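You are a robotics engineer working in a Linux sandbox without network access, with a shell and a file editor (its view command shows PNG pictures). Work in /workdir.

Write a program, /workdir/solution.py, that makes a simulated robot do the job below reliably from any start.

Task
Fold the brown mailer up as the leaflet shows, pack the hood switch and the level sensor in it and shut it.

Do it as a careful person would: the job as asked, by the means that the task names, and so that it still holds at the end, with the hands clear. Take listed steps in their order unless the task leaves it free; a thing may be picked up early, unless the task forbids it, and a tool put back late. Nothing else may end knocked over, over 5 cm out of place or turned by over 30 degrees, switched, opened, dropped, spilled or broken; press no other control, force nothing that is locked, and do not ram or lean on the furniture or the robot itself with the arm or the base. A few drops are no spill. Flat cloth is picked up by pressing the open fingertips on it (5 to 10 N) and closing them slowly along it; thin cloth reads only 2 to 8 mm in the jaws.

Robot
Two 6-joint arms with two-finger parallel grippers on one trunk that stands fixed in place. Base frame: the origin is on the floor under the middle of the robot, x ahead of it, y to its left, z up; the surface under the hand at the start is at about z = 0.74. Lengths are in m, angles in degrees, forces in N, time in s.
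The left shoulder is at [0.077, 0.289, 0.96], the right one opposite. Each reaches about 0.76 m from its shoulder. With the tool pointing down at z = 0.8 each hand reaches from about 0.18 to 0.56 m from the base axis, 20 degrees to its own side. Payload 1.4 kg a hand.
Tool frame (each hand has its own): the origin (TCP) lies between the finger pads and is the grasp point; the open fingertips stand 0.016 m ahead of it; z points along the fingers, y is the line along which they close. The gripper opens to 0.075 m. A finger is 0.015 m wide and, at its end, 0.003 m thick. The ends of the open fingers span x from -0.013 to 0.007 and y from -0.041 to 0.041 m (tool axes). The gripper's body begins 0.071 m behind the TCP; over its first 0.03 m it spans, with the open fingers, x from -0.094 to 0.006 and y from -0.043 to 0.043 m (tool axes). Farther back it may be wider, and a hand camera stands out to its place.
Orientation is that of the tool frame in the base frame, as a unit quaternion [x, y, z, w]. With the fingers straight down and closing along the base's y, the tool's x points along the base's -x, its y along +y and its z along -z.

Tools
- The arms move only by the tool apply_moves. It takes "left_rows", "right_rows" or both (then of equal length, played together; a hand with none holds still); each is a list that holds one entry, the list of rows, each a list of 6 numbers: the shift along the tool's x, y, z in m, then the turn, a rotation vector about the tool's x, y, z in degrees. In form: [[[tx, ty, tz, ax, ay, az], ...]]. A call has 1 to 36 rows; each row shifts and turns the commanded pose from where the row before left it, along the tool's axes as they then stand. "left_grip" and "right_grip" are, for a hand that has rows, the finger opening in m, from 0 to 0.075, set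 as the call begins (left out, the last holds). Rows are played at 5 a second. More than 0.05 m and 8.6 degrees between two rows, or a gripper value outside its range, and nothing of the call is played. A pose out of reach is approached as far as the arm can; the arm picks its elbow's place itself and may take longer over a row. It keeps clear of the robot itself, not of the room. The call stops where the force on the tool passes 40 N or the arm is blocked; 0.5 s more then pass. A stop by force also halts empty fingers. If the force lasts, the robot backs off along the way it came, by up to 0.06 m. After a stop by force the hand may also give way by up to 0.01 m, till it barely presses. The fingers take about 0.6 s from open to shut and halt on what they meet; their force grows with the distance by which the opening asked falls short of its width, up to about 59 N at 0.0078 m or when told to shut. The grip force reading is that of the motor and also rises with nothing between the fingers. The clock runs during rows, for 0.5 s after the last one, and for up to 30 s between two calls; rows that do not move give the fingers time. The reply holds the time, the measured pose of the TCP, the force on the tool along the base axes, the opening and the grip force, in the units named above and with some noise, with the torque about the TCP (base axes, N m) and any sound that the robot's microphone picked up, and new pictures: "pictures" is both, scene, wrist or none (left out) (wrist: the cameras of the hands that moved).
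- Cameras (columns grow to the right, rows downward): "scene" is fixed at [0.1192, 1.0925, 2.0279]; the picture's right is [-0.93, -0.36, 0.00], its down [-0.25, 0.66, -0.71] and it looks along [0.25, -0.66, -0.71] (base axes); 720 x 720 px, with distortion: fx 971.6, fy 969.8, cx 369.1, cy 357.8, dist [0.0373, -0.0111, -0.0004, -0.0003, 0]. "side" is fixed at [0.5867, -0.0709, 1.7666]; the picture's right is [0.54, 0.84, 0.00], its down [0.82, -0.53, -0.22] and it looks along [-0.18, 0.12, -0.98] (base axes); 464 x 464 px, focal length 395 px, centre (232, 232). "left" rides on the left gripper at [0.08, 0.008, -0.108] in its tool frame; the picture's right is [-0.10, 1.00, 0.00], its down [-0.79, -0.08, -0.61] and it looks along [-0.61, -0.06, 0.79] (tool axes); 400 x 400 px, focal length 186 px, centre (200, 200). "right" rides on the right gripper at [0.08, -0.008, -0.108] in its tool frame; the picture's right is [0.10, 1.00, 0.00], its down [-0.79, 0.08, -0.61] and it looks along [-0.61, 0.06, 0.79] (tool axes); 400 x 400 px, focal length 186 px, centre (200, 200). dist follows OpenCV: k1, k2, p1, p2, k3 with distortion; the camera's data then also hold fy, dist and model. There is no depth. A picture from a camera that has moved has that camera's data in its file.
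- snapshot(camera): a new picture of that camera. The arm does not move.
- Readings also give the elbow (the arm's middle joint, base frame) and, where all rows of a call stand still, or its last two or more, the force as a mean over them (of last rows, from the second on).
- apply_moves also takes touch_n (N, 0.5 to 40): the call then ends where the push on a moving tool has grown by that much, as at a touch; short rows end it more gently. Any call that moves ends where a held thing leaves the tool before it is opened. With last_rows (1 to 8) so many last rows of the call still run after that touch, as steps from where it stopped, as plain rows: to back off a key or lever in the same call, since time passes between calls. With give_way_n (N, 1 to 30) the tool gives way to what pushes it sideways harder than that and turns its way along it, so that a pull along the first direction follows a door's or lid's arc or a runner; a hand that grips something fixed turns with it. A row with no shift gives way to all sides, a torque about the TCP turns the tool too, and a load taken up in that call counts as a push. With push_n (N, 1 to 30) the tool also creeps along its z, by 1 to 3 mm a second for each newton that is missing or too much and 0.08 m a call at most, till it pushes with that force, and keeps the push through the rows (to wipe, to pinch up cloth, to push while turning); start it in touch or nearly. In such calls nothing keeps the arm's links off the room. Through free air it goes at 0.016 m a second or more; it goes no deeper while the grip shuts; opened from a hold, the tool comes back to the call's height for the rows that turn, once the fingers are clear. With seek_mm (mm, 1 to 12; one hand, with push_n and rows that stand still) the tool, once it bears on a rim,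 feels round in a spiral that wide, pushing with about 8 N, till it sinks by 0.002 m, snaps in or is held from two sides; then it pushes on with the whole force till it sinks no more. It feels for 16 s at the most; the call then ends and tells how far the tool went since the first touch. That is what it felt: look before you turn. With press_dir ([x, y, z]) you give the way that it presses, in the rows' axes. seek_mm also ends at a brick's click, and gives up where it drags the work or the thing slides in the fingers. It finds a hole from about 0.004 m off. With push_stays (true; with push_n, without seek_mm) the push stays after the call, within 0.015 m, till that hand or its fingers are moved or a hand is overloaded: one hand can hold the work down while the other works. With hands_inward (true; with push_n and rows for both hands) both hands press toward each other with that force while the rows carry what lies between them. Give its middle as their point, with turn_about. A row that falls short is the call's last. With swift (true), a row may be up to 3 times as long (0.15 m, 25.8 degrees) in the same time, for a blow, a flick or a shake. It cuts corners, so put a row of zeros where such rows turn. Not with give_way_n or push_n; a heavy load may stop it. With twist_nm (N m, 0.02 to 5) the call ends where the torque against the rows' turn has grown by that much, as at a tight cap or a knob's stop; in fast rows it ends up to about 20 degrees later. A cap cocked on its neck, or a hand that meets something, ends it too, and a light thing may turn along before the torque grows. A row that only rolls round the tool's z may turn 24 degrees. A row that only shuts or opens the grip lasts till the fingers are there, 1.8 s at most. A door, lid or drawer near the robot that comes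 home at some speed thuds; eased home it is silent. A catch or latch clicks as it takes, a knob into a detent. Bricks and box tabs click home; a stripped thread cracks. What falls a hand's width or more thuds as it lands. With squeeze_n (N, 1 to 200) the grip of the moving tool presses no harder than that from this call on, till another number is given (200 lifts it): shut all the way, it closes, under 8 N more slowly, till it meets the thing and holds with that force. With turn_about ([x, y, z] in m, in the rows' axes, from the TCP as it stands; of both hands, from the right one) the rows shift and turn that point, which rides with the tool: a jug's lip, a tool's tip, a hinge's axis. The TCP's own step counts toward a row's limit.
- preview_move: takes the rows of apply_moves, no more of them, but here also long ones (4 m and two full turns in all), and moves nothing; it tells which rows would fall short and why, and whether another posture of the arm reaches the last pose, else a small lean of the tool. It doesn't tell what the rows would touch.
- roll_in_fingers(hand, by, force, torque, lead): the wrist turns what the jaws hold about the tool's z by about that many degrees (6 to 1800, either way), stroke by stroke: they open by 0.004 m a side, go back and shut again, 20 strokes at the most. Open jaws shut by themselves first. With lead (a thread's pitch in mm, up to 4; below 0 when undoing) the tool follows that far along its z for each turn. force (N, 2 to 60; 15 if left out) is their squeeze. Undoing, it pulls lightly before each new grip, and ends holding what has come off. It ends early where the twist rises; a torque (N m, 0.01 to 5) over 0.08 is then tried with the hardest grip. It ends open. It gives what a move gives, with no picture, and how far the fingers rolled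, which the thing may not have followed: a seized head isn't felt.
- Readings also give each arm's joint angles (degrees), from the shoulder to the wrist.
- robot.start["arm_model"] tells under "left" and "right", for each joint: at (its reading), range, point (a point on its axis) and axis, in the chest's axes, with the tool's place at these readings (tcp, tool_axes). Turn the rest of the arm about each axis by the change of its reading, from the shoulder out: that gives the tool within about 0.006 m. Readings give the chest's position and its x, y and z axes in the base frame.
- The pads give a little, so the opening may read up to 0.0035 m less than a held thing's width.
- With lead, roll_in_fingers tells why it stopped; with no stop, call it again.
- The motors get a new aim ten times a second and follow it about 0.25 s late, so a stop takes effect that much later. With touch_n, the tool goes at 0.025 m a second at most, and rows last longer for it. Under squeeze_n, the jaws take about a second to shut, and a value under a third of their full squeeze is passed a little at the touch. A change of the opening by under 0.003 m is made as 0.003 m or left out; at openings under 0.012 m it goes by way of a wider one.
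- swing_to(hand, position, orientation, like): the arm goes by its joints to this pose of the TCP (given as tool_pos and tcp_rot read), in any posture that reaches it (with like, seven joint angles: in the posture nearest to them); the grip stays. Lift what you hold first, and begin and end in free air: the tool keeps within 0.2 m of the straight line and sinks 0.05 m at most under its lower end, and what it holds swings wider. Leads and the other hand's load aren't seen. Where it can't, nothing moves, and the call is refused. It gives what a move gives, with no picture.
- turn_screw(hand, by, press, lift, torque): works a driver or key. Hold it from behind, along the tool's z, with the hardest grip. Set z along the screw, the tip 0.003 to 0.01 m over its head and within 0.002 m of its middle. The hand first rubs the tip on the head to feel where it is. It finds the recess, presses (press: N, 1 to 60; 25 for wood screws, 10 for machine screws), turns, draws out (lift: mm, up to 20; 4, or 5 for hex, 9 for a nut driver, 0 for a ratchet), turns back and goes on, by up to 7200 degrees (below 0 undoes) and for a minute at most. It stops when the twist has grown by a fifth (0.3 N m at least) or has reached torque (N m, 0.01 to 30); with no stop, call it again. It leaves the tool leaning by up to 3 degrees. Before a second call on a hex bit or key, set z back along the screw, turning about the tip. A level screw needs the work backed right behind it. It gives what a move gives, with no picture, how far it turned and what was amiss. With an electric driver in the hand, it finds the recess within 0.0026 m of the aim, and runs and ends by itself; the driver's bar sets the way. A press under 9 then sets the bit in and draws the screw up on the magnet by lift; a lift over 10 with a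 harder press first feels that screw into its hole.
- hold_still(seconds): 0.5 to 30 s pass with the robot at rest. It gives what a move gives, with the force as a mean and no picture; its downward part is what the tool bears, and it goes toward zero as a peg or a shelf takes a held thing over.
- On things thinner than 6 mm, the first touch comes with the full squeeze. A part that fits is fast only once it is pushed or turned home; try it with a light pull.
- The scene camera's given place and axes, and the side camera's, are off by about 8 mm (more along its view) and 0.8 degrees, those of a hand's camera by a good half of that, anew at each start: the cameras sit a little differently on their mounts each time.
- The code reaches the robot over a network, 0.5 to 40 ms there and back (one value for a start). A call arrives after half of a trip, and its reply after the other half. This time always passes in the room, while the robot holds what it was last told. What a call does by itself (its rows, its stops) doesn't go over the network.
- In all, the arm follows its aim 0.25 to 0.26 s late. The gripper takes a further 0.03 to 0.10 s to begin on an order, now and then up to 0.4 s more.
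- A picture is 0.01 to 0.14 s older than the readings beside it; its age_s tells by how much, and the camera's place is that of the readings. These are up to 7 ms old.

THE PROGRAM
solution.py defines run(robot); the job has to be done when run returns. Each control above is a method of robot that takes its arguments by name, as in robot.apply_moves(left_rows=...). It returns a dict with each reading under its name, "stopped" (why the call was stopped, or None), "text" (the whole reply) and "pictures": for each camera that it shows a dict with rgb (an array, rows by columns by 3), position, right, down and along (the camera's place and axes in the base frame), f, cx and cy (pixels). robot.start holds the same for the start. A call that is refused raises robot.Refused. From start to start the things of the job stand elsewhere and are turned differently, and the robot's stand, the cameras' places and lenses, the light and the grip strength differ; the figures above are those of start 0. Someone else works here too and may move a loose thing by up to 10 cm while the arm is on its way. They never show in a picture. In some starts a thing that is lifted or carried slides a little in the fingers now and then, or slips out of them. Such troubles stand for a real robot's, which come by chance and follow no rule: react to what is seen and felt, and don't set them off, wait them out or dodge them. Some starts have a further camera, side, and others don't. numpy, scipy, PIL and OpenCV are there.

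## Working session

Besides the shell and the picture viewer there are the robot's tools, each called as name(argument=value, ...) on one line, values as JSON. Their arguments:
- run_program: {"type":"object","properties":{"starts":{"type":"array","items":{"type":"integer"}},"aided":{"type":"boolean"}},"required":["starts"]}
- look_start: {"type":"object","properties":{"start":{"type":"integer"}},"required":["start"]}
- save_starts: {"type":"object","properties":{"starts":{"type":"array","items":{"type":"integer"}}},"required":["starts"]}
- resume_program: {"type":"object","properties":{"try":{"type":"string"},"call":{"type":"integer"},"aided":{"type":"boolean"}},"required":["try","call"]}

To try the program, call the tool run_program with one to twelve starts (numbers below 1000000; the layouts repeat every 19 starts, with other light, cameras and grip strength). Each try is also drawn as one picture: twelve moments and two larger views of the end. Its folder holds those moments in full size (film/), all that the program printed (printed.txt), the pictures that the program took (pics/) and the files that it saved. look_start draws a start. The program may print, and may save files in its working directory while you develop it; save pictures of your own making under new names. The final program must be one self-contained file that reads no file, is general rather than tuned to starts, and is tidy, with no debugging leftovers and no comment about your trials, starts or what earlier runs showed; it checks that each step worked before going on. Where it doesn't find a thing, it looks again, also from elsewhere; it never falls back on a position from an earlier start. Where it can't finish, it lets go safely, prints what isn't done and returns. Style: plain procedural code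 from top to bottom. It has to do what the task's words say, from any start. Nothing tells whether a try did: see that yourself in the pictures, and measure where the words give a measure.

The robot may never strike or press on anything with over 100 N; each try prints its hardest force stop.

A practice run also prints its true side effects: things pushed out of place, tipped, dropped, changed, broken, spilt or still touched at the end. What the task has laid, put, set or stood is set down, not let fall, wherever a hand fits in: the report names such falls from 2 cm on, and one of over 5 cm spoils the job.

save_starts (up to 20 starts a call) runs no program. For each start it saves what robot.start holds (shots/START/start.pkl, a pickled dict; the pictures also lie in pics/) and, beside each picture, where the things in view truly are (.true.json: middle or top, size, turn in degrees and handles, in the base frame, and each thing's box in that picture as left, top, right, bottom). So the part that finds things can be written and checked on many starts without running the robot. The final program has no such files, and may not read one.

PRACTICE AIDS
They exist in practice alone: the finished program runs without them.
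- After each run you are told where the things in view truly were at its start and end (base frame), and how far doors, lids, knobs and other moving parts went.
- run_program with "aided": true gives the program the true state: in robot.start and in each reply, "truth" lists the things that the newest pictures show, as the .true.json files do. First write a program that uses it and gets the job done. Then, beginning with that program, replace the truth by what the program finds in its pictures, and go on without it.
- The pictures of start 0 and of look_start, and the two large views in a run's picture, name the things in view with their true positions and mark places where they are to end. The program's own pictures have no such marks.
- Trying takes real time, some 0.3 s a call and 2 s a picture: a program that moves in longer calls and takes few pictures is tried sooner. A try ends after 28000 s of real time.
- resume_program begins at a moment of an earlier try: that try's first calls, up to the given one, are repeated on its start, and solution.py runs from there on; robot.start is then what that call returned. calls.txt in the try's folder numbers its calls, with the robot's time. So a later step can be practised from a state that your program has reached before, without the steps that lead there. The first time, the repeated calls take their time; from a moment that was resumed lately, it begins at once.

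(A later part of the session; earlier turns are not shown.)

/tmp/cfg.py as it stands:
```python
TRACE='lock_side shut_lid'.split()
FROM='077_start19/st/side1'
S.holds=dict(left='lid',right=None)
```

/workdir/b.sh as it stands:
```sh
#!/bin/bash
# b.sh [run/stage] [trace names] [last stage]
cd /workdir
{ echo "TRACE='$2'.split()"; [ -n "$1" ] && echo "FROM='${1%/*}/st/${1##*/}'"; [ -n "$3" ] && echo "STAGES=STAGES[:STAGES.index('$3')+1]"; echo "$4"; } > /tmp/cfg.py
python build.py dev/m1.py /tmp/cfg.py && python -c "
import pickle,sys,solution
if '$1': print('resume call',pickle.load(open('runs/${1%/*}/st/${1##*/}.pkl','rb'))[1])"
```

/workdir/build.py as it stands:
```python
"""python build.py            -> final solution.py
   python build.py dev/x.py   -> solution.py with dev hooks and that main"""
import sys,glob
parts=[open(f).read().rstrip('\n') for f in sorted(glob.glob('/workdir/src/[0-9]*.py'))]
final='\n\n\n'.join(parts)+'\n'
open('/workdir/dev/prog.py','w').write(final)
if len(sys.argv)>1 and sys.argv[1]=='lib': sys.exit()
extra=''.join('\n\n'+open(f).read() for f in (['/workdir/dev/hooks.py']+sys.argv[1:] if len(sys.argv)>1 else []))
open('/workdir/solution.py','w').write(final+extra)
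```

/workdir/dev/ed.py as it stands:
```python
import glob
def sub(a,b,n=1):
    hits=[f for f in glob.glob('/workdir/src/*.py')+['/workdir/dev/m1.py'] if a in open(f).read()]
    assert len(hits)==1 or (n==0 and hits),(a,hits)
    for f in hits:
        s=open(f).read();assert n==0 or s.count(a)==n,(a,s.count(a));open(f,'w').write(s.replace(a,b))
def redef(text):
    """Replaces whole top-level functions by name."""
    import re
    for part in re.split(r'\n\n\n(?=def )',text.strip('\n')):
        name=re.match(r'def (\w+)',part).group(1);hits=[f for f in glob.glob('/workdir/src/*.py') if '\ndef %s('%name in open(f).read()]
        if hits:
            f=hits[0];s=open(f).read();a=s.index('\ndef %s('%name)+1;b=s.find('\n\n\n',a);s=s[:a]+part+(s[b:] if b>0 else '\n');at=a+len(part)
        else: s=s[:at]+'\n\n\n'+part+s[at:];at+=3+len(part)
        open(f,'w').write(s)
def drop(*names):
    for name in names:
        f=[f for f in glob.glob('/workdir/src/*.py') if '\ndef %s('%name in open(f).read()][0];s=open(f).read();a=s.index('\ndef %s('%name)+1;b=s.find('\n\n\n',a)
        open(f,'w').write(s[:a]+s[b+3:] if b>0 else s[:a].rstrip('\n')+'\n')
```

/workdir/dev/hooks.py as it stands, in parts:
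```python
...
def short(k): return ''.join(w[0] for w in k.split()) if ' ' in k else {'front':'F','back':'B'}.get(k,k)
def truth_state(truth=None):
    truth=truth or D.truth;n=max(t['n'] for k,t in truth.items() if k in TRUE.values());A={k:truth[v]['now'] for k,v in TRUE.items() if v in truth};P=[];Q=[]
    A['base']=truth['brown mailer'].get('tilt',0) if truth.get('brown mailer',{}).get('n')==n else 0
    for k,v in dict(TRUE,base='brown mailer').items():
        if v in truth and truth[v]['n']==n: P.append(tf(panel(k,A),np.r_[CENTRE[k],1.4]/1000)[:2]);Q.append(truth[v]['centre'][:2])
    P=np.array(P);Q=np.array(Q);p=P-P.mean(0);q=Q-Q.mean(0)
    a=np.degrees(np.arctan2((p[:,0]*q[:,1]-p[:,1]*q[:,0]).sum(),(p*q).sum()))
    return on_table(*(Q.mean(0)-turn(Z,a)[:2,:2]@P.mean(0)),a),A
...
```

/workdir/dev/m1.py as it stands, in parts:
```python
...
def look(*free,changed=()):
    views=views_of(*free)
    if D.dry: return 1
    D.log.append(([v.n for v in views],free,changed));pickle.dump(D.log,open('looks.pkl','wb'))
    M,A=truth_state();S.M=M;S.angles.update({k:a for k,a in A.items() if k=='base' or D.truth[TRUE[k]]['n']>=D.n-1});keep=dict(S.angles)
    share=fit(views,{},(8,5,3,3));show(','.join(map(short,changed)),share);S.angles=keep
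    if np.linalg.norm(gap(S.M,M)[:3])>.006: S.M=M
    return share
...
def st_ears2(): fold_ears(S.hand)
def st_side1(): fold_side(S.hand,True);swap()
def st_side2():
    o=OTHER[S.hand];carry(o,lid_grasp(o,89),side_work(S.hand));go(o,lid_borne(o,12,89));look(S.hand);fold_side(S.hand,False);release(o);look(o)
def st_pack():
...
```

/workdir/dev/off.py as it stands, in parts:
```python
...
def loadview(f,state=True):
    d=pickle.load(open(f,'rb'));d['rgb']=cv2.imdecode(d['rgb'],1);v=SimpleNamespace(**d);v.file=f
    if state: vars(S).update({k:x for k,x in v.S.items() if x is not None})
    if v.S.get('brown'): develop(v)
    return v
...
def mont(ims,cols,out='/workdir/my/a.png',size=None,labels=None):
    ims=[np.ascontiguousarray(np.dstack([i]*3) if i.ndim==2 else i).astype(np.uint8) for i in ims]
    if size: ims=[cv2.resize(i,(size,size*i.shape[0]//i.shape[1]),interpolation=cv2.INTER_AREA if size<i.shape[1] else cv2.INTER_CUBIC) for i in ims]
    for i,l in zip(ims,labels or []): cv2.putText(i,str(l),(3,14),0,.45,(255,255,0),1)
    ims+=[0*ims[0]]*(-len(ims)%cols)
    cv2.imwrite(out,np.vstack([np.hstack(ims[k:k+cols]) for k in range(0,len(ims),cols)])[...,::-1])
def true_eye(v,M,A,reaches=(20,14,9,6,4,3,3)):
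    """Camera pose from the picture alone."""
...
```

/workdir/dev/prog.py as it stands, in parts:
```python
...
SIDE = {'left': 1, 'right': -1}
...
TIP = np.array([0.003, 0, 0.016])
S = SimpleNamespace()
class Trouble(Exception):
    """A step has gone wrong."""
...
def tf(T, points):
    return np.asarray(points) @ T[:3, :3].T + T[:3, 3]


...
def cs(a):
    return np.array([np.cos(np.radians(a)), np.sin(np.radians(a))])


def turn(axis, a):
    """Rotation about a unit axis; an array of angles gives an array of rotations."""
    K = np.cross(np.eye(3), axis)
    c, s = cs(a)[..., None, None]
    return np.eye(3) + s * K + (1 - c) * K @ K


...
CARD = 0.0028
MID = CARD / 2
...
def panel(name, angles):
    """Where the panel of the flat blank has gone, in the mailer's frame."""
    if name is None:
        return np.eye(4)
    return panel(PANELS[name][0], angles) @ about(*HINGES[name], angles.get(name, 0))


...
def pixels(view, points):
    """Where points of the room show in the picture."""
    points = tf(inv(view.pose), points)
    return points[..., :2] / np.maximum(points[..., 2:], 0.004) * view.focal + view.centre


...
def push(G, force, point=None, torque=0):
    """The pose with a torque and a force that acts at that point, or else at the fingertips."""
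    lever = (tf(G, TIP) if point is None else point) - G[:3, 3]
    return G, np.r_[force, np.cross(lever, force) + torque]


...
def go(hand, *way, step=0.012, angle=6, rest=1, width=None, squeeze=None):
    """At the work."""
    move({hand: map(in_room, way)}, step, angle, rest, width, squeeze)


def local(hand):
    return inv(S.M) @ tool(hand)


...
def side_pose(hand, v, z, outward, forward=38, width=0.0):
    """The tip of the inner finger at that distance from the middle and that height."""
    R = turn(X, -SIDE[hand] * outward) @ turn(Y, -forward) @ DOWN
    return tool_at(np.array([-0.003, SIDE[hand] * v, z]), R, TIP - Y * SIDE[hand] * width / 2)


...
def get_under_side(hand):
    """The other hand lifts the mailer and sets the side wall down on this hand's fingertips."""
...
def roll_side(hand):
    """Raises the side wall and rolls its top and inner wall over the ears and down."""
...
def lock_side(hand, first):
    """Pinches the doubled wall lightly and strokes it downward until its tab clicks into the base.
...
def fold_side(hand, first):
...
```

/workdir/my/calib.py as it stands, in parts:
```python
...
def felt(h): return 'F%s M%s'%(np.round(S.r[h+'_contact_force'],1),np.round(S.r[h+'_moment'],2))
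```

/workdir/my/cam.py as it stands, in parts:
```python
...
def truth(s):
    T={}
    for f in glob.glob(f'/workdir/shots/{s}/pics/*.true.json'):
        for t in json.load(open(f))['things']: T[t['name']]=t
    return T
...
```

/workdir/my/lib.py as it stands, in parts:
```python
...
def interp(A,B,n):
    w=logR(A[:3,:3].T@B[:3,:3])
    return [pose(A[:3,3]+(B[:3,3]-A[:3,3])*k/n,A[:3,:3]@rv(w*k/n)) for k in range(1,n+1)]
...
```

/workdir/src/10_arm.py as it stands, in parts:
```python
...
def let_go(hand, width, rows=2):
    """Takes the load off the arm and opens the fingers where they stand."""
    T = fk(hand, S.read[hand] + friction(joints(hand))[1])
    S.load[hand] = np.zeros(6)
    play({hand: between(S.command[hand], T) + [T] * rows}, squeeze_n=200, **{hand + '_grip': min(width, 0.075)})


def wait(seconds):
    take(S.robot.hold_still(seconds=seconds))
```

```bash
cd /workdir; sed -n 269,303p my/steps.py; sed -n 209,211p my/steps.py; echo; cat runs/080_start19/printed.txt | cut -c1-170 | head -60; echo ----; cat runs/066_start13/printed.txt | cut -c1-200 | head -40; echo; cat runs/065_start13/printed.txt | cut -c1-200 | head -30
```

```text
def roll_side(h):
    s=SIDE[h]
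    def F(p,out,back,w,f,a): G,tip=side_pose(h,*p,out,back,w);return load(G,np.array([0,-s*cs(a)[1],cs(a)[0]])*f,tip)
    def rep(t): snap(h);note(t,tips(h),state(h))
    for part,w in(((15,30,45),0),((65,78,90),.052)):
        go(**{h:[F(side_arc(a),np.interp(a,[20,90],[60,30]),np.interp(a,[10,60],[15,38]),w,1,a) for a in part],h+'_grip':w},step=.012,rest=0)
    for part in((15,30,45,60,75,90),(105,120)):
        go(**{h:[F(top_arc(b),max(0,30-b/3),38,.052,2.5,min(180,90+b)) for b in part]},step=.008,rest=0);rep('b%d'%part[-1])
    for b,w in((140,.038),(155,.028)):
        go(**{h:[F(top_arc(b)-[.005*max(0,b-120)/60,0],0,38,w,2.5,180)],h+'_grip':w},step=.008,rest=2);rep('b%d'%b)
    n=S.clicks
    for w,z in((.024,.012),(.020,.008),(.0165,.005),(.013,.004),(.0095,.004)):
        G,tip=side_pose(h,.0895-w,z,0,38,w);go(**{h:load(G,-Z*6,tip),h+'_grip':w},rest=3);rep(w)
        if S.clicks>n: break
def wrap_side(h):
    o='left' if h=='right' else 'right';G=lid_grasp(o,S.A['back']-4)
    go(**{o:[S.M@G,S.M@sh(Z*.025)@G]},step=.01);note('lifted')
    under_side(h);note('under',tips(h))
    go(**{o:[S.M@G,lid_borne(o,3),lid_borne(o,18,92)]},step=.01);look(o)
    roll_side(h)
def roll_side(h):
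    s=SIDE[h]
    def F(p,out,back,w,f,a): G,tip=side_pose(h,*p,out,back,w);return load(G,np.array([0,-s*cs(a)[1],cs(a)[0]])*f,tip)
    def rep(t): snap(h);note(t,tips(h),state(h))
    for part,w in(((15,30,45),0),((65,78,90),.052)):
        go(**{h:[F(side_arc(a),np.interp(a,[20,90],[60,30]),np.interp(a,[10,60],[15,38]),w,1,a) for a in part],h+'_grip':w},step=.012,rest=0)
    go(**{h:[F(top_arc(b),max(0,30-b/3),38,.052,2.5,min(180,90+b)) for b in range(15,121,15)]},step=.008,rest=0);rep('b120')
    for w,z in((.038,.028),(.028,.022),(.019,.022),(.0105,.025)):
        go(**{h:F((.0905-w,z),0,38,w,1.5,180),h+'_grip':w},step=.008,rest=2);rep(w)
    n=S.clicks
    for sq in(9,14,20):
        grip(h,0,2,squeeze_n=sq);rep('shut')
        go(**{h:[F((.0847,z),0,38,0,f,180) for z,f in((.022,sq*.7),(.016,sq*1.4),(.010,sq*1.4))]},step=.004);rep('slid')
        if S.clicks>n or S.dry: break
        let_go(h,.016);go(**{h:F((.083,.026),0,38,0,0,0)},step=.008)
def seat(h,widths=((.016,.006),(.013,.004),(.0095,.004))):
    for w,z in widths:
        G,tip=side_pose(h,.0895-w,z,0,38,w);go(**{h:load(G,-Z*5,tip),h+'_grip':w},rest=3,squeeze_n=200);snap(h);note(w,tips(h),state(h))

#174 313s  0.60 [424 28 10] e[-1 0 -0.0] F=79/78 B=90/90 lfe=87/88 lbe=98/98 rfe=92/92 rbe=98/97 ro=8/7 rt=4/5 ri=4/4
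  #183 r [-7 -90 26] [-7 -75 26] w15.1/2 F 1 -1 -7  rfe=89 rbe=90 rw=-1 ro=90 rt=63 ri=108
  #185 r [-7 -90 26] w9.0/9 F 1 -1 0  ri=115
  #187 l [46 70 73] w2.2/59 F 5 -1 -2 
  #189 l [23 70 72] [72 70 73] w49.9/0 F -2 0 -2  lw=-10
  #191 l [29 138 89] [79 139 90] w49.9/0 F 0 -1 -5 
  #193 l [-76 44 66] [-37 44 74] w39.9/0 F -4 6 2 
  #195 l [-77 43 25] [-37 44 33] w39.9/0 F 1 1 4 
  #197 l [-56 43 29] w2.5/59 F 2 0 4 
  #199 l [-52 45 27] w2.6/59 F -8 2 15  F=92
  #201 r [-9 -90 20] w9.1/11 F -4 2 18 
  #203 r [-8 -90 16] w9.2/10 F -7 -3 17 
  #205 r [-11 -90 14] w9.0/9 F 5 5 11  rt=65
  #207 r [-6 -90 18] w9.0/9 F -2 2 0 
  #209 r [-7 -90 23] [-7 -75 23] w15.2/1 F 0 0 -8  B=86 ri=108
  #211 r [-7 -90 23] w8.8/11 F 2 0 -7  rt=63 ri=117
  #213 r [-9 -89 21] w8.8/12 F -3 -1 18 
  #215 r [-9 -89 19] w8.5/36 F -3 0 20 
  #217 r [-11 -90 17] w8.5/36 F -4 -1 25 
  #219 r [-13 -91 13] w8.5/36 F -6 0 25 
  #221 r [-7 -90 21] w8.5/36 F -10 -4 6 
  #223 r [-6 -91 27] [-6 -76 27] w15.0/0 F 0 -1 -7  ri=108
  #225 r [-6 -90 26] w8.5/36 F 0 0 0  ri=118
  #227 r [-8 -88 24] w8.5/35 F -3 -1 22 
  #229 r [-8 -89 23] w8.5/36 F -8 -1 23 
  #231 r [-10 -90 20] w8.5/35 F -8 -2 25 
  #233 r [-12 -91 17] w8.5/35 F -10 -4 28 
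  #235 r [-6 -90 25] w8.5/36 F -10 -3 8 
  #237 r [-7 -101 24] [-8 -70 23] w30.4/0 F -2 0 0  rt=60 ri=104
  #239 r [7 -136 98] [7 -108 108] w30.4/0 F 0 1 -5  ro=88 rt=58 ri=85
#242 376s  0.78 [423 28 10] e[-1 3 0.7] rt=58/90 ri=80/80
TROUBLE side1 side
----
#195 M[408, -20, 741],-94.0,t0 F=88 B=91 lfe=90 rfe=-35? lbe=90? rbe=-11 lo=90 lt=82 li=99 ro=1 rt=1 lid=1 lw=-28
#201 M[407, -22, 741],-94.0,t0 F=88? B=91? lfe=89 rfe=-35? lbe=90? rbe=-11 lo=90 lt=81 li=98 ro=1 rt=1 lw=-28
lid held w2.2 f53.9 0 F=88? B=91 rfe=-35? rbe=-11 ro=1? rt=1
#207 M[400, 16, 741],-88.0,t0 F=89 B=91 lfe=89 rfe=-35? lbe=90? rbe=-11? lo=90 lt=81 li=98 ro=1? rt=1 lid=-2 lw=-4
11 [-18.   1.  -8.] 0 F=89? B=91 rfe=34 rbe=-11 ro=0 rt=1 lid=-2
88 [-2. -2. -1.] 0 F=89? B=91 rfe=92 rbe=-11 ro=0 rt=1 lid=-2
165 [-6.  7. -4.] 0 F=89 B=91 rfe=149 rbe=-11 ro=0 rt=1 lid=-2
held 0 F=89 B=90 rfe=156 rbe=-11 ro=0 rt=1 lid=-2
#215 M[400, 16, 742],-88.0,t0 F=89? B=90 lfe=89 rfe=88 lbe=90? rbe=-11? lo=90 lt=81 li=98 ro=0 rt=1 lid=-2 lw=-3 rw=-2
29 [ 9. -1.  4.] 0 F=89? B=90? rfe=88 rbe=44 ro=0 rt=1 lid=-2
97 [ 2. -3. -2.] 0 F=89? B=90? rfe=88 rbe=102 ro=0 rt=1 lid=-2
165 [-2.  1. -1.] 1 F=89? B=90 rfe=88 rbe=171 ro=0 rt=1 lid=-1
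held 1 F=89? B=90 rfe=88 rbe=171 ro=0 rt=1 lid=-1
#223 M[401, 16, 742],-87.0,t1 F=89? B=90 lfe=89 rfe=88 lbe=90? rbe=171? lo=90 lt=81 li=98 ro=0 rt=1 lid=-1 lw=-3 rw=-2
lifted 4 F=89? B=90 rfe=88 rbe=96 ro=0 rt=1 lid=-1
under [  -5.3 -178.1    6.1] [  -5.3 -178.1    6.1] 4 F=89? B=90 rfe=88 rbe=96? ro=0 rt=1 lid=-1
#228 M[401, 17, 742],-86.0,t0 F=89? B=91 lfe=89? rfe=88 lbe=90? rbe=96 lo=90 lt=81 li=98 ro=9 rt=5 ri=4 lw=-3 rw=-2?
b120 [   0.3 -106.7   40.6] [  0.6 -54.1  41.3] w52.6 f0.4 0 F=89 B=91? rfe=89 rbe=94 ro=88 rt=98 ri=23 lid=1
0.038 [  2.5 -91.8  31.6] [  3.1 -54.   31.7] w37.8 f0.4 0 F=89 B=91? rfe=89 rbe=93 ro=88 rt=98 ri=36 lid=1
SLIP 235 stopped in row 4 (right hand): the
0.028 [  3.2 -90.9  25.6] [  3.5 -62.8  25.8] w28.1 f0.9 0 F=89 B=91? rfe=91 rbe=92 ro=90 rt=99 ri=50 lid=1
SLIP 238 stopped in row 4 (right hand): the
0.019 [  0.2 -91.2  25.1] [  0.3 -72.5  25.5] w18.7 f0.7 0 F=89 B=91? rfe=89 rbe=89 ro=89 rt=77 ri=89 lid=2
SLIP 241 stopped in row 3 (right hand): the
0.0105 [ -5.5 -90.2  23.3] [ -5.6 -79.4  23.3] w10.8 f2.6 0 F=89 B=91? rfe=89 rbe=90 ro=90 rt=70 ri=107 lid=2
shut [ -5.6 -89.8  23.4] [ -5.6 -80.8  23.4] w9.0 f18.6 0 F=89 B=91? rfe=90 rbe=90 ro=90 rt=70 ri=110 lid=2
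SOUND 246 heard click
slid [ -7.2 -90.7  17.2] [ -7.2 -81.7  17.1] w9.0 f19.5 0 F=89 B=91? rfe=90 rbe=90 ro=90 rt=81 ri=100 lid=2
#253 M[399, 18, 741],-86.0,t0 F=89? B=91? lfe=89? rfe=89 lbe=90? rbe=89 lo=90 lt=81 li=98 ro=90 rt=81 ri=98 lid=-1 lw=-11 rw=-1

#183 M[408, -20, 741],-94.0,t0 F=83 B=91 lfe=90 rfe=-35? lbe=90 rbe=-11 lo=90 lt=72 li=108 ro=1 rt=1? lid=1 lw=-28
open [-5.9 79.5  4.5] [-5.8 95.3  4.6] w15.8 f0.2 F[ 2.4 -2.4 -4.1] M[0.16 0.   0.02] 0 F=83 B=91 lo=90 lt=73 li=106
up [-0.9 75.9 27. ] [-0.9 91.7 27. ] w15.8 f0.0 F[ 0.8  1.  -4.4] M[-0.13 -0.04 -0.15] 0 F=83 B=91 lo=90 lt=73 li=106
shut [-1.  80.9 27.3] [-1.1 90.3 27.4] w9.4 f6.8 F[ 2.   0.4 -0.3] M[-0.12 -0.06 -0.08] 0 F=83 B=91 lo=90 lt=73 li=107
6 [-1.7 80.2 25.2] [-1.7 89.6 25.2] w9.4 f7.8 F[-0.6  0.1 13.3] M[ 0.07  0.07 -0.06] 0 F=83 B=91 lo=90 lt=75 li=105
SOUND 192 heard click
12 [-3.6 80.3 14.1] [-3.6 89.7 14.1] w9.4 f8.4 F[ 1.1 -1.3 14.2] M[ 0.05  0.   -0.01] 0 F=88 B=91 lo=90 lt=82 li=99
```

```bash
cd /workdir; cut -c1-150 runs/078_start19/printed.txt | head -14; cat dev/off.py; cat src/30_sight.py | sed -n 1,75p; ls runs/077_start19/v | tr '\n' ' '
```

```text
#174 313s  0.62 [424 28 10] e[-2 0 -0.1] F=79/78 B=91/90 lfe=87/88 lbe=98/98 rfe=92/91 rbe=98/97 ro=8/6 rt=4/5 ri=4/4
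  #176 r [-7 -148 66] w0.0 F 7 -3 -4  base=2 B=92 ro=44 rt=7 ri=6
  #178 r [-7 -129 64] [-8 -84 90] w51.6 F -1 -2 -6  rw=-2 ro=91
  #180 r [-6 -107 39] [-5 -55 39] w51.7 F 0 2 6  base=0 rt=64 ri=66
  #182 r [-6 -91 26] [-6 -53 26] w37.8 F -7 -6 6  rt=72 ri=69
  #184 r [-6 -90 21] [-6 -62 21] w27.9 F 0 2 6  rfe=94 rt=74 ri=80
  #186 r [-5 -90 20] [-5 -72 20] w18.2 F 7 5 -4  rbe=95 ri=94
  #188 r [-6 -90 21] w10.5 F 8 5 -5  rfe=90 rbe=90 rt=66 ri=112
  #190 r [-7 -90 21] w8.7 F 8 4 1 
  #192 r [-8 -88 18] w8.8 F -5 -3 26 
#193 STOP stopped in row 2 (right hand): the force on the tool passed its limit at 61 N (the readings are from after the
  #194 r [-15 -95 4] [-15 -80 4] w15.7 F -2 0 4 
TROUBLE side1 stopped in row 2 (right hand): the force on the tool passed its limit at 61 N (the readings are from after the stop); the commanded pose
"""Offline helpers."""
import sys,glob,pickle,os,subprocess;sys.path[:0]=['/workdir/dev','/workdir/my']
subprocess.run([sys.executable,'/workdir/build.py','lib'])
exec(compile(open('/workdir/dev/prog.py').read(),'/workdir/dev/prog.py','exec'));exec(compile(open('/workdir/dev/hooks.py').read(),'/workdir/dev/hooks.py','exec'))
np.set_printoptions(precision=3,suppress=True,linewidth=170)
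def loadview(f,state=True):
    d=pickle.load(open(f,'rb'));d['rgb']=cv2.imdecode(d['rgb'],1);v=SimpleNamespace(**d);v.file=f
    if state: vars(S).update({k:x for k,x in v.S.items() if x is not None})
    if v.S.get('brown'): develop(v)
    return v
def views(run): return [loadview(f) for f in sorted(glob.glob(f'/workdir/runs/{run}/v/*.pkl'))]
def mont(ims,cols,out='/workdir/my/a.png',size=None,labels=None):
    ims=[np.ascontiguousarray(np.dstack([i]*3) if i.ndim==2 else i).astype(np.uint8) for i in ims]
    if size: ims=[cv2.resize(i,(size,size*i.shape[0]//i.shape[1]),interpolation=cv2.INTER_AREA if size<i.shape[1] else cv2.INTER_CUBIC) for i in ims]
    for i,l in zip(ims,labels or []): cv2.putText(i,str(l),(3,14),0,.45,(255,255,0),1)
    ims+=[0*ims[0]]*(-len(ims)%cols)
    cv2.imwrite(out,np.vstack([np.hstack(ims[k:k+cols]) for k in range(0,len(ims),cols)])[...,::-1])
def true_eye(v,M,A,reaches=(20,14,9,6,4,3,3)):
    """Camera pose from the picture alone."""
    develop(v);v.pose=M@inv(S.M)@v.pose;F=frames_of(M,A)
    for r in reaches:
        e=outline(v,F);d,w,W=measure(v,e,r);J=np.c_[-W@loose(v.pose[:3,3],.02,5),np.ones(len(d))*.003];x=np.zeros(7)
        for k in range(6): p=J.T*w/((r/6)**2+(d-J@x)**2);x=np.linalg.solve(p@J+np.eye(7),p@d)
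        v.pose=moved(v.pose,np.r_[x[:3]*.02,np.radians(x[3:6]*5)])
    v.H=(W.T*w)@W
    return v.pose,np.median(abs(d)),len(d),x[6]*.3
def overlay(v,M,A,k=2,col=((0,0,255),(255,0,0))):
    im=cv2.resize(v.rgb,None,fx=k,fy=k,interpolation=cv2.INTER_CUBIC);e=outline(v,frames_of(M,A))
    for p,b in zip(e.place,e.backed): cv2.circle(im,tuple(int(x) for x in np.round((p+.5)*k-.5)),1,col[int(b)],-1)
    return im
# ---------------------------------------------------------------- pictures

def as_view(camera, picture):
    """A picture with its lens and the hands as they stand."""
    return SimpleNamespace(
        camera=camera, rgb=picture['rgb'], pose=camera_pose(picture),
        focal=np.array([picture['f'], picture.get('fy') or picture['f']]),
        centre=np.array([picture['cx'], picture['cy']]) - 0.5,
        joints={hand: joints(hand) for hand in HANDS},
        openings={hand: opening(hand) for hand in HANDS})


def snap(camera):
    return as_view(camera, S.robot.snapshot(camera=camera)['pictures'][camera])


def hand_in(view, hand):
    return true_pose(hand, view.joints[hand])


def pixels(view, points):
    """Where points of the room show in the picture."""
    points = tf(inv(view.pose), points)
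    return points[..., :2] / np.maximum(points[..., 2:], 0.004) * view.focal + view.centre


def rays(view, places):
    flat = (places - view.centre) / view.focal
    return np.concatenate([flat, np.ones_like(flat[..., :1])], -1) @ view.pose[:3, :3].T


def sample(image, places, outside=0.0):
    """The image's values at a table of pixel places."""
    return cv2.remap(image, np.float32(np.clip(places, -9, 2000)), None, cv2.INTER_LINEAR, borderValue=(outside,) * 3)


def develop(view):
    """Works out the camera's pose and the layers that the searches read."""
    if view.camera in HANDS:
        view.pose = hand_in(view, view.camera) @ S.mount[view.camera]
    hidden = np.zeros(view.rgb.shape[:2], np.uint8)
    for hand in HANDS:
        T = hand_in(view, hand)
        for corners in hand_blocks(view.openings[hand])[:6 if hand == view.camera else 8]:
            corners = tf(T, corners)
            if hand == view.camera or tf(inv(view.pose), corners)[:, 2].min() > 0.02:
                cv2.fillConvexPoly(hidden, cv2.convexHull(np.int32(pixels(view, corners))), 1)
    view.clear = 1 - np.float32(cv2.dilate(hidden, np.ones((7, 7))))
    red, green, blue = cv2.split(cv2.GaussianBlur(np.float32(view.rgb), (0, 0), 0.7) + 5)
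    brown = S.brown.get(view.camera, 0.5)
    view.hue, view.light = np.log(red / blue), np.log((red + green + blue) / 3)
    view.card = np.clip((0.16 - abs(np.minimum(view.hue - brown, (view.hue - brown) / 3))) / 0.08, -view.clear, 1)
    view.pale = np.float32(blue * np.exp(brown) - red)
    return view


def table_grid(xs, ys, z=0.0):
    return np.stack(np.meshgrid(xs, ys, [TABLE + z], indexing='ij'), -1)[:, :, 0]


def learn_brown(views):
    """The card is the reddest large thing in the middle of the table, whatever a camera's cast."""
    middle = table_grid(np.arange(0.2, 0.6, 0.005), np.arange(-0.3, 0.3, 0.005))
    for camera in {view.camera for view in views}:
        hues = np.ravel([sample(develop(view).hue, pixels(view, middle), np.nan)
                         for view in views if view.camera == camera])
        brown = np.nanpercentile(np.r_[hues, 0.5], 94)
        S.brown[camera] = float(np.median(np.r_[hues[abs(hues - brown) < 0.1], brown]))
    return [develop(view) for view in views]


def search(score, middle, spread, count=3000):
    """The best of ever closer random tries, and its score."""
    dice = np.random.default_rng(0)
    middle, spread = np.array(middle), np.array(spread)
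0002.pkl 0003.pkl 0005.pkl 0006.pkl 0008.pkl 0009.pkl 0012.pkl 0014.pkl 0022.pkl 0025.pkl 0027.pkl 0035.pkl 0041.pkl 0042.pkl 0044.pkl 0045.pkl 0047.pkl 0048.pkl 0050.pkl 0051.pkl 0053.pkl 0054.pkl 0056.pkl 0057.pkl 0068.pkl 0069.pkl 0080.pkl 0081.pkl 0092.pkl 0093.pkl 0100.pkl 0101.pkl 0103.pkl 0104.pkl 0116.pkl 0117.pkl 0121.pkl 0122.pkl 0129.pkl 0130.pkl 0137.pkl 0138.pkl 0143.pkl 0144.pkl 0151.pkl 0152.pkl 0159.pkl 0160.pkl 0167.pkl 0168.pkl 0173.pkl 0174.pkl 
```

```bash
cd /workdir; cat > /tmp/a.py <<'E'
exec(open('dev/off.py').read())
ims=[]
for n in (44,45,53,54):
    v=loadview('runs/077_start19/v/%04d.pkl'%n);M,A=truth_state(v.truth);true_eye(v,M,A)
    s=SIDE[v.camera]
    g=np.stack(np.meshgrid(np.arange(-.02,.02,.0001),s*np.arange(.07,.1,.0001),[CARD],indexing='xy'),-1)[:,:,0]
    im=cv2.remap(v.rgb,np.float32(pixels(v,tf(M,g))),None,cv2.INTER_CUBIC)
    for y in (100,150): im[y,::6]=(255,0,0)
    for x in (100,300): im[::6,x]=(255,0,0)
    ims.append(im)
mont(ims,2)
E
python /tmp/a.py
```

```text
(no output)
```

View /workdir/my/a.png

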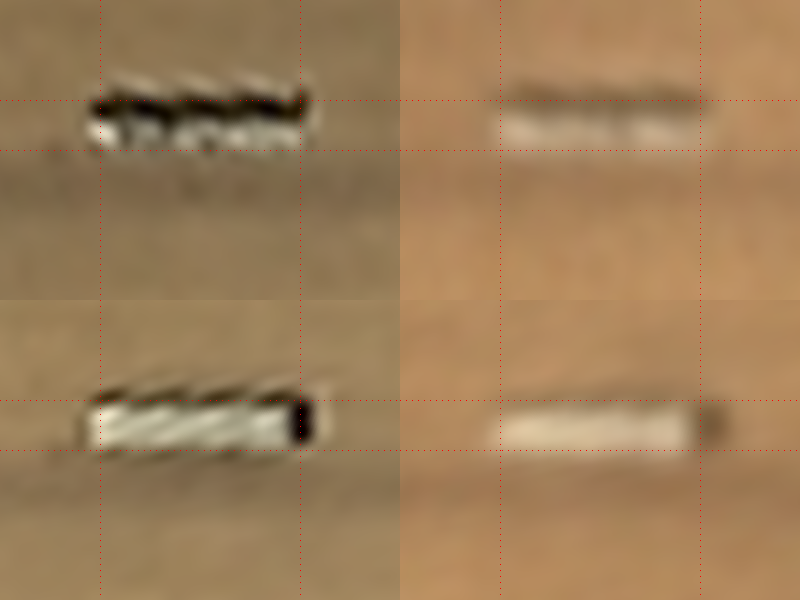

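```bash
cd /workdir; cat > /tmp/a.py <<'E'
exec(open('dev/off.py').read())
for r in ('078_start19','080_start19'):
  for f in sorted(glob.glob('runs/%s/v/*.pkl'%r))[2:]:
    v=loadview(f);M,A=truth_state(v.truth)
    if r[:3]=='080' and v.n not in (183,185,199,201,205,207,211,213,219,225,233,239): continue
    t=v.truth['right inner wall']
    print(v.n,'w%.1f'%(v.openings['right']*1000),*['%s=%.1f'%(short(k),A[k]) for k in('front','back','right front ear','right back ear','right outer','right top','right inner')],v.truth['front wall']['n']==v.n,(tf(panel('right inner',A),[0,-.207,MID])*1000).round(1)[1:])
print(t)
print([k for k in v.truth if 'tab' in k or 'slot' in k])
ims=[loadview('runs/080_start19/v/%04d.pkl'%n).rgb for n in (199,205)]
mont(ims,2,size=500)
E
python /tmp/a.py
```

```text
176 w0.0 F=78.7 B=92.3 rfe=91.5 rbe=97.5 ro=44.3 rt=6.7 ri=5.6 False [-163.2   94.4]
178 w51.6 F=78.7 B=91.4 rfe=91.5 rbe=97.5 ro=90.7 rt=7.7 ri=6.5 False [-71.9 119.1]
180 w51.7 F=79.1 B=91.3 rfe=90.7 rbe=97.5 ro=90.2 rt=64.1 ri=66.5 True [-38.7  22.3]
182 w37.8 F=79.2 B=91.4 rfe=90.6 rbe=96.8 ro=89.2 rt=72.4 ri=69.0 True [-46.3  14.7]
184 w27.9 F=79.4 B=91.4 rfe=94.0 rbe=97.2 ro=90.2 rt=74.1 ri=80.2 True [-56.8   7. ]
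186 w18.2 F=79.4 B=91.4 rfe=92.6 rbe=94.6 ro=90.2 rt=73.8 ri=93.6 True [-69.1   2.9]
188 w10.5 F=79.8 B=91.3 rfe=89.8 rbe=89.5 ro=90.0 rt=65.9 ri=112.0 True [-79.7   2.5]
190 w8.7 F=79.9 B=91.3 rfe=89.6 rbe=89.6 ro=90.1 rt=66.5 ri=113.4 True [-81.7   2.4]
192 w8.8 F=80.0 B=91.4 rfe=89.9 rbe=89.9 ro=90.4 rt=67.0 ri=112.9 True [-81.7   2.3]
194 w15.7 F=80.0 B=90.9 rfe=89.8 rbe=89.5 ro=90.0 rt=66.6 ri=112.3 True [-80.7   2.4]
183 w15.1 F=79.8 B=91.4 rfe=89.3 rbe=89.5 ro=89.5 rt=63.1 ri=107.8 True [-73.    4.5]
185 w9.0 F=79.8 B=91.6 rfe=90.0 rbe=89.9 ro=90.4 rt=64.6 ri=115.2 True [-81.7   3.4]
199 w9.0 F=91.6 B=90.8 rfe=89.7 rbe=89.7 ro=90.3 rt=63.9 ri=115.9 True [-81.7   3.5]
201 w9.1 F=91.6 B=90.8 rfe=89.8 rbe=89.8 ro=90.4 rt=64.0 ri=115.8 True [-81.7   2.6]
205 w9.0 F=91.6 B=90.8 rfe=89.8 rbe=89.8 ro=90.4 rt=64.9 ri=114.9 True [-81.7   2.5]
207 w9.0 F=91.6 B=90.8 rfe=89.8 rbe=89.8 ro=90.3 rt=65.0 ri=114.8 True [-81.7   2.5]
211 w8.8 F=91.6 B=86.3 rfe=89.9 rbe=89.9 ro=90.4 rt=63.0 ri=116.7 True [-81.7   2.7]
213 w8.8 F=91.6 B=86.3 rfe=89.9 rbe=89.9 ro=90.4 rt=63.2 ri=116.5 True [-81.6   2.7]
219 w8.5 F=91.6 B=86.3 rfe=89.8 rbe=89.8 ro=90.4 rt=63.4 ri=116.3 True [-81.6   2.7]
225 w8.5 F=91.6 B=86.3 rfe=89.9 rbe=89.9 ro=90.4 rt=61.6 ri=118.0 True [-81.6   2.9]
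233 w8.5 F=91.6 B=86.3 rfe=89.9 rbe=89.9 ro=90.4 rt=61.6 ri=118.0 True [-81.6   2.9]
239 w30.4 F=91.7 B=86.3 rfe=89.9 rbe=89.9 ro=87.9 rt=57.7 ri=85.1 True [-48.5  16.4]
{'name': 'brown mailer right inner wall', 'centre': [0.434, -0.039, 0.78], 'handles': [[0.432, -0.027, 0.765]], 'moves': 'turns', 'axis': [-0.99, -0.17, 0.0], 'pivot': [0.437, -0.055, 0.8], 'now': 85.1, 'shut_open': [90.0, 0.0], 'n': 239}
[]
```

View /workdir/my/a.png

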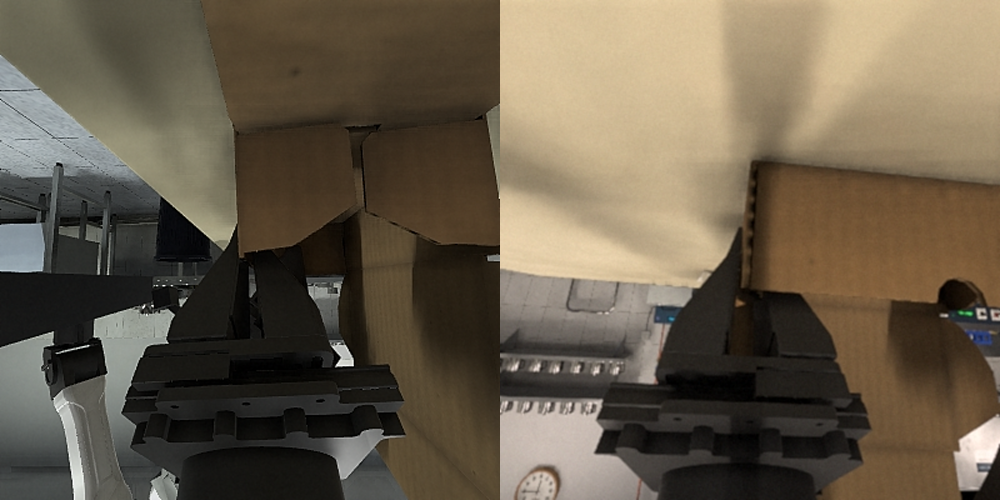

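```bash
cd /workdir; PYTHONPATH=dev python - <<'E'
from ed import *
redef('''def roll_side(hand):
    """Raises the side wall and rolls its top and inner wall over the ears."""
    for angles, width in (((15, 30, 45), 0), ((65, 78, 90), 0.052)):
        go(hand, *[side_push(hand, *([0.0882, MID] + 0.09 * cs(a)), np.interp(a, [20, 90], [60, 30]),
                             np.interp(a, [10, 60], [15, 38]), width, 1, a) for a in angles], rest=0, width=width)
    arc = {a: [0.085, 0.057] + np.interp(a, [0, 60, 90, 120], [0.034, 0.028, 0.028, 0.033]) * cs(90 + a)
           for a in range(15, 121, 15)}
    go(hand, *[side_push(hand, *arc[a], max(0, 30 - a / 3), 38, 0.052, 2.5, min(180, 90 + a)) for a in arc],
       step=0.008, rest=0)


def side_push(hand, v, z, outward, forward, width, force, a=180):
    """The same with a push; its angle is counted from upward toward the middle."""
    return push(side_pose(hand, v, z, outward, forward, width), turn(X, SIDE[hand] * a) @ Z * force,
                np.array([-0.003, SIDE[hand] * v, z]))


def close_side(hand):
    """Closes the jaws on the doubled wall, which brings its tab over the slot; tells where the wall was felt."""
    for width, z in ((0.038, 0.028), (0.028, 0.024), (0.019, 0.024)):
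        go(hand, side_push(hand, 0.0905 - width, z, 0, 38, width, 1.5), step=0.008, rest=2, width=width)
    go(hand, side_pose(hand, 0.0852, 0.022, 0), rest=3, width=0.0095)
    go(hand, side_push(hand, 0.0852, 0.013, 0, 38, 0, 2), step=0.004)
    v = abs(tf(local(hand), TIP)[1])
    let_go(hand, 0.022)
    go(hand, side_pose(hand, v, 0.072, 0), step=0.02, rest=0)
    return v
''')
redef('''def lock_side(hand):
    """Presses on the wall's top until its tab clicks into the base."""
    before = S.clicks
    for force in (18, 22, 26, 30):
        v = close_side(hand) - 0.0015
        if S.clicks > before:
            break
        go(hand, side_pose(hand, v, 0.066, 0), rest=2, width=0.002)
        go(hand, *[side_push(hand, v, z, 0, 38, 0, f) for z, f in ((0.061, 1), (0.058, force))], step=0.003, rest=3)
        if S.clicks == before:
            wait(4)
        go(hand, side_pose(hand, v, 0.06, 0), side_pose(hand, v, 0.075, 0), rest=0)
        if S.clicks > before:
            break
        go(hand, side_pose(hand, 0.052, 0.075, 0, 38, 0.052), side_push(hand, 0.055, 0.04, 0, 38, 0.052, 2), width=0.052)
    go(hand, side_pose(hand, 0.12, 0.1, 20, 30), step=0.03, rest=0)
''')
redef('''def fold_side(hand):
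    before = S.clicks
    get_under_side(hand)
    look()
    roll_side(hand)
    lock_side(hand)
    S.angles.update({hand + ' ' + part: 90 for part in ('outer', 'top', 'inner', 'front ear', 'back ear')})
    S.angles.update(front=88, back=90)
    look(hand)
    if S.clicks == before:
        raise Trouble('side')
''')
E
sed -i 's/fold_side(S.hand,True)/fold_side(S.hand)/;s/fold_side(S.hand,False)/fold_side(S.hand)/' dev/m1.py
./b.sh 077_start19/side1 "lock_side shut_lid" "" "S.holds=dict(left='lid',right=None)"; cat src/70_parts.py src/75_lid.py
```

```text
resume call 168
# ---------------------------------------------------------------- the two parts

# name: the width that the jaws read, the turn of the grip from the long axis, and the place in the mailer
PARTS = {'hood switch': (0.0295, 0, 0.034), 'level sensor': (0.0464, 28, -0.03)}
PACK_LEAN = 36


def homeward(hand, p):
    return (LINKS[0] * [1, SIDE[hand], 1] - p) * [1, 1, 0]


def nearer_hand(p):
    return HANDS[int(p[1] < 0)]


def find_part(name):
    """Looks from close above, first where the part was last seen and then ever farther from there."""
    last = S.part[name][:3, 3]
    places = [last] + sorted(block((0.32, 0.52), (-0.5, -0.24, 0.24, 0.5), (TABLE,)),
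                             key=lambda p: np.linalg.norm(p - last))
    for p in places:
        for _ in range(2):
            hand = nearer_hand(p)
            home = homeward(hand, p)
            slant = np.interp(np.linalg.norm(home), [0.3, 0.6], [0, 35])
            park(OTHER[hand])
            move({hand: [drawn_back(grasp(p, lean((unit(home), slant)), np.cross(Z, home), home), 0.14)]},
                 rest=2, width=0.075, squeeze=200)
            plain, T = spot_part(name, develop(snap(hand)))
            if plain < 0.3:
                break
            if np.linalg.norm(T[:3, 3] - p) < 0.06 and plain > 0.45:
                S.part[name] = T
                return T
            p = T[:3, 3]
    raise Trouble('the %s was not found' % name)


def part_grasp(bearing, slant):
    """In the frame of the part's label."""
    toward = np.r_[cs(bearing), 0]
    return grasp(Z * 0.003 - toward * slant / 7000, lean((toward, slant)), np.cross(Z, toward), toward, 0.002)


def best_grasp(name, hand, T, slants):
    options = [part_grasp(end + way * PARTS[name][1], slant) for slant in slants for end in (0, 180) for way in (1, -1)]
    eases = [np.minimum(np.minimum(ease(hand, T @ G), ease(hand, T @ pose(Z * 0.08) @ G)), 25) for G in options]
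    return np.array(options)[np.argmax(eases, 0)], np.max(eases, 0)


def rake(hand, p):
    """Draws a part that lies too far off nearer, with the fingertips behind it."""
    home = unit(homeward(hand, p))
    G = grasp(p - home * 0.055 + Z * 0.004, lean((home, 33)), np.cross(Z, home), home, 0.007)
    move({hand: [pose(Z * 0.05) @ G]}, width=0.02, squeeze=200)
    move({hand: [G, pose(home * 0.11) @ G, pose(home * 0.1 + Z * 0.06) @ G]}, 0.012)


def holds(hand, name):
    return -0.005 < opening(hand) - PARTS[name][0] < 0.009


def pick(name, slants):
    """Takes hold of the part where it lies; tells with which hand, and the grasp."""
    for _ in range(5):
        T = find_part(name)
        hand = nearer_hand(T[:3, 3])
        G, easy = best_grasp(name, hand, T, slants)
        if easy < 8:
            rake(hand, T[:3, 3])
            continue
        move({hand: [T @ pose(Z * 0.05) @ G]})
        move({hand: [T @ G]}, 0.015, rest=1)
        grip(hand, 0, 5, 30)
        if holds(hand, name):
            return hand, G
        let_go(hand, 0.075)
        move({hand: [T @ pose(Z * 0.07) @ G]})
    raise Trouble('the %s could not be picked up' % name)


def set_aside(name):
    """Moves the part out of the way of the blank and the hands, to where it is easily picked up later."""
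    for _ in range(3):
        if abs(find_part(name)[1, 3]) > 0.42:
            break
        hand, G = pick(name, (0, 20, PACK_LEAN))
        T = S.part[name]

        def score(tries):
            there = on_table(*tries.T)
            return softest([ease(hand, there @ G), best_grasp(name, hand, there, (PACK_LEAN,))[1],
                            table_room(there[:, :3, 3]) * 250, (abs(tries[:, 1]) - 0.4) * 400])

        there = on_table(*search(score, (0.42, SIDE[hand] * 0.44, spot_of(T)[2]), (0.1, 0.04, 60), 500)[0])
        move({hand: [T @ pose(Z * 0.012) @ G, there @ pose(Z * 0.012) @ G, there @ G]}, 0.02, rest=1)
        if holds(hand, name):
            S.part[name] = there
        let_go(hand, 0.075)
        move({hand: [there @ pose(Z * 0.07) @ G]})


def packed(name, hand):
    go(hand, poke(hand, [-0.025, SIDE[hand] * 0.06, 0.12], 100, 12, 10), step=0.04, angle=8, rest=2, width=0.075)
    plain, T = spot_part(name, develop(snap(hand)))
    return plain > 0.3 and (abs(spot_of(inv(S.M) @ T)[:2]) < [0.026, 0.06]).all()


def pack(name):
    for _ in range(4):
        hand, G = pick(name, (PACK_LEAN,))
        inside = pose([0, PARTS[name][2], CARD]) @ part_grasp(180, PACK_LEAN)
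        beside = pose([-0.02, SIDE[hand] * 0.17 - PARTS[name][2], 0.015]) @ inside
        above = pose([-0.004, 0, 0.08]) @ inside
        go(hand, inv(S.M) @ S.part[name] @ pose(Z * 0.015) @ G, beside, pose(Z * 0.065) @ beside, above, step=0.025)
        if holds(hand, name):
            go(hand, inside)
            let_go(hand, opening(hand) + 0.012)
            go(hand, pose(Z * 0.01) @ above, step=0.025, rest=0)
        done = packed(name, hand)
        look(hand)
        if done:
            return
    raise Trouble('the %s is not in the mailer' % name)
# ---------------------------------------------------------------- the lid

def flap_grasp(hand, name, a):
    u, v, outward = (0.214, 0.025, 38) if name == 'tuck' else (0.15, 0.094, 55)
    return panel_at(name, a) @ tool_at(np.array([u, SIDE[hand] * v, MID]), over_lid(hand, outward), TIP * Z)


def astride(hand, name, beyond, inside, width):
    """The open jaws over a flap's hinge, the front fingertip so far beyond it and inside the lid; and that tip."""
    tuck = name == 'tuck'
    R = over_lid(hand, 38 if tuck else 74)
    tip = finger(R, Z, width, 0.004 * tuck)
    hinge = HINGES[name][0] + (Y * SIDE[hand] * 0.03 if tuck else X * 0.15)
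    return panel('lid', S.angles) @ tool_at(hinge + PANELS[name][1] * beyond + Z * inside, R, tip), tip


def on_flap(hand, name, a, radius, width=0.046):
    """The front fingertip on the outer face of a flap that is folded so far."""
    c, s = cs(a)
    return astride(hand, name, radius * c + 0.0015 * s, radius * s - 0.0045 * max(c, 0), width)


def ridge_pose(hand, a, width, lag):
    """The jaws over the tuck flap's hinge, the rear fingertip on the lid, the tool turned less than the lid."""
    L = panel_at('lid', a)
    R = turn(Y, lag) @ L[:3, :3] @ over_lid(hand, 38)
    tip = finger(R, -L[:3, 2], width)
    return tool_at(tf(L, [0.182, SIDE[hand] * 0.03, 0]), R, tip), tip


def flap_work(hand, name):
    return [(hand, flap_grasp(hand, name, a)) for a in (0, 55)] + [
        (hand, on_flap(hand, name, a, 0.04)[0]) for a in (0, 170)]


def shut_work(hand):
    return [(hand, ridge_pose(hand, a, 0.03, lag)[0]) for a, lag in ((0, 0), (35, 0), (70, 35), (90, 90))]


def crack(hand, name):
    """Takes the flap by its faces and bends it through the first stiffness of its crease."""
    first = S.angles[name]
    G = flap_grasp(hand, name, first)
    torque = panel('lid', S.angles)[:3, :3] @ HINGES[name][1] * (0.18 if name == 'tuck' else 0.1)
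    travel(hand, pose(Y * SIDE[hand] * 0.04) @ drawn_back(G, 0.07), drawn_back(G, 0.055), width=0.04)
    go(hand, G, step=0.015)
    pinch(hand, name)
    go(hand, *[push(flap_grasp(hand, name, a), 0 * Z, torque=torque) for a in np.linspace(first, 55, 10)[1:]], angle=8)
    go(hand, *[flap_grasp(hand, name, a) for a in (47, 38, 30)], angle=8.4, rest=0)
    let_go(hand, 0.025, 1)
    go(hand, drawn_back(flap_grasp(hand, name, 30), 0.06), step=0.025, rest=0)
    S.angles[name] = 26


def sweep(hand, name, radius, force):
    """Folds the flap past a right angle with the front fingertip, pushing harder wherever that falls behind."""
    first, extra = S.angles[name], np.zeros(3)
    travel(hand, on_flap(hand, name, first, 0.07)[0], on_flap(hand, name, first - 18, 0.066)[0], width=0.046)
    go(hand, *[on_flap(hand, name, first - a, radius)[0] for a in (22, 3)], rest=0)
    for a in np.arange(118, first + 10, -18)[::-1]:
        G, tip = on_flap(hand, name, a, radius)
        way = panel_at(name, a)[:3, 2]
        go(hand, push(G, way * np.interp(a, [35, 60], [0, force]) + extra, tf(G, tip)), step=0.008)
        extra += 0.6 * stiffness(hand, tip) @ (tf(G, tip) - tf(local(hand), tip))


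def fold_tuck(hand):
    """The tuck flap is creased only a little: its spring is what keeps the lid shut."""
    sweep(hand, 'tuck', 0.038, 3)
    G = astride(hand, 'tuck', 0.06, 0.02, 0.046)[0]
    go(hand, *[on_flap(hand, 'tuck', a, 0.038)[0] for a in (90, 60)], G, pose(Y * SIDE[hand] * 0.13) @ G,
       step=0.02, rest=0)
    S.angles['tuck'] = 65


def fold_wing(hand, nip=0.011):
    """Sweeps the wing in and nips it nearly flat against the lid, so that it stays at a right angle."""
    name = hand + ' wing'
    sweep(hand, name, 0.034, 2.2)
    for deep, width, force in ((0.02, 0.034, 1.5), (0.023, 0.025, 1.1), (0.025, 0.016, 0.7), (0.025, nip, 0)):
        G, tip = astride(hand, name, -deep, width - 0.003, width)
        go(hand, push(G, -Y * SIDE[hand] * force, tf(G, tip)), step=0.008, width=width)
    wait(0.5)
    go(hand, *[astride(hand, name, *place)[0]
               for place in ((-0.022, 0.03, 0.04), (-0.01, 0.05, 0.062), (0.035, 0.05, 0.062))], rest=0, width=0.062)
    S.angles[name] = 90


def shut_lid(hand):
    """One finger keeps the tuck flap folded under while the other brings the lid down."""
    lid, tuck, gape = S.angles['lid'], S.angles['tuck'], 0.029

    def folding(a):
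        G, tip = on_flap(hand, 'tuck', a, 0.031, 0.044)
        return push(G, -Z * np.interp(a, [tuck, 115], [0, 0.7]), tf(G, tip))

    def closing(a, width, lag, down, forward=0):
        G, tip = ridge_pose(hand, a, width, lag)
        return push(G, -Z * down - X * forward, tf(G, tip * [1, min(1, a / 30 - 1), 1]))

    G = folding(tuck - 12)[0]
    travel(hand, pose(Y * SIDE[hand] * 0.05 + Z * 0.04) @ G, pose(Z * 0.025) @ G, width=0.044)
    go(hand, G, *map(folding, np.linspace(tuck, 115, 5)), step=0.008)
    go(hand, closing(lid, gape, 0, 1), rest=2, width=gape)
    go(hand, *[closing(a, gape, 0, 1, f) for a, f in ((5, 1), (10, 2), (15, 2), (18, 1), (20, 0.3))], step=0.008)
    release(OTHER[hand])
    for part in ((25, 30, 35, 40), (48, 55), (62, 70)):
        go(hand, *[closing(a, gape, max(0, a - 38), 1.2) for a in part], step=0.008)
    for a, lag, down in ((74, 50, 1.5), (82, 72, 2), (90, 90, 3), (90, 90, 7), (90, 90, 14)):
        go(hand, closing(a, 0.042, lag, down), step=0.006, rest=2, width=0.042)
    wait(5)
    G = ridge_pose(hand, 88, 0.042, 88)[0]
    go(hand, G, pose(Z * 0.01) @ G, pose(Z * 0.06) @ G)
    S.angles.update(lid=89, tuck=91)
```

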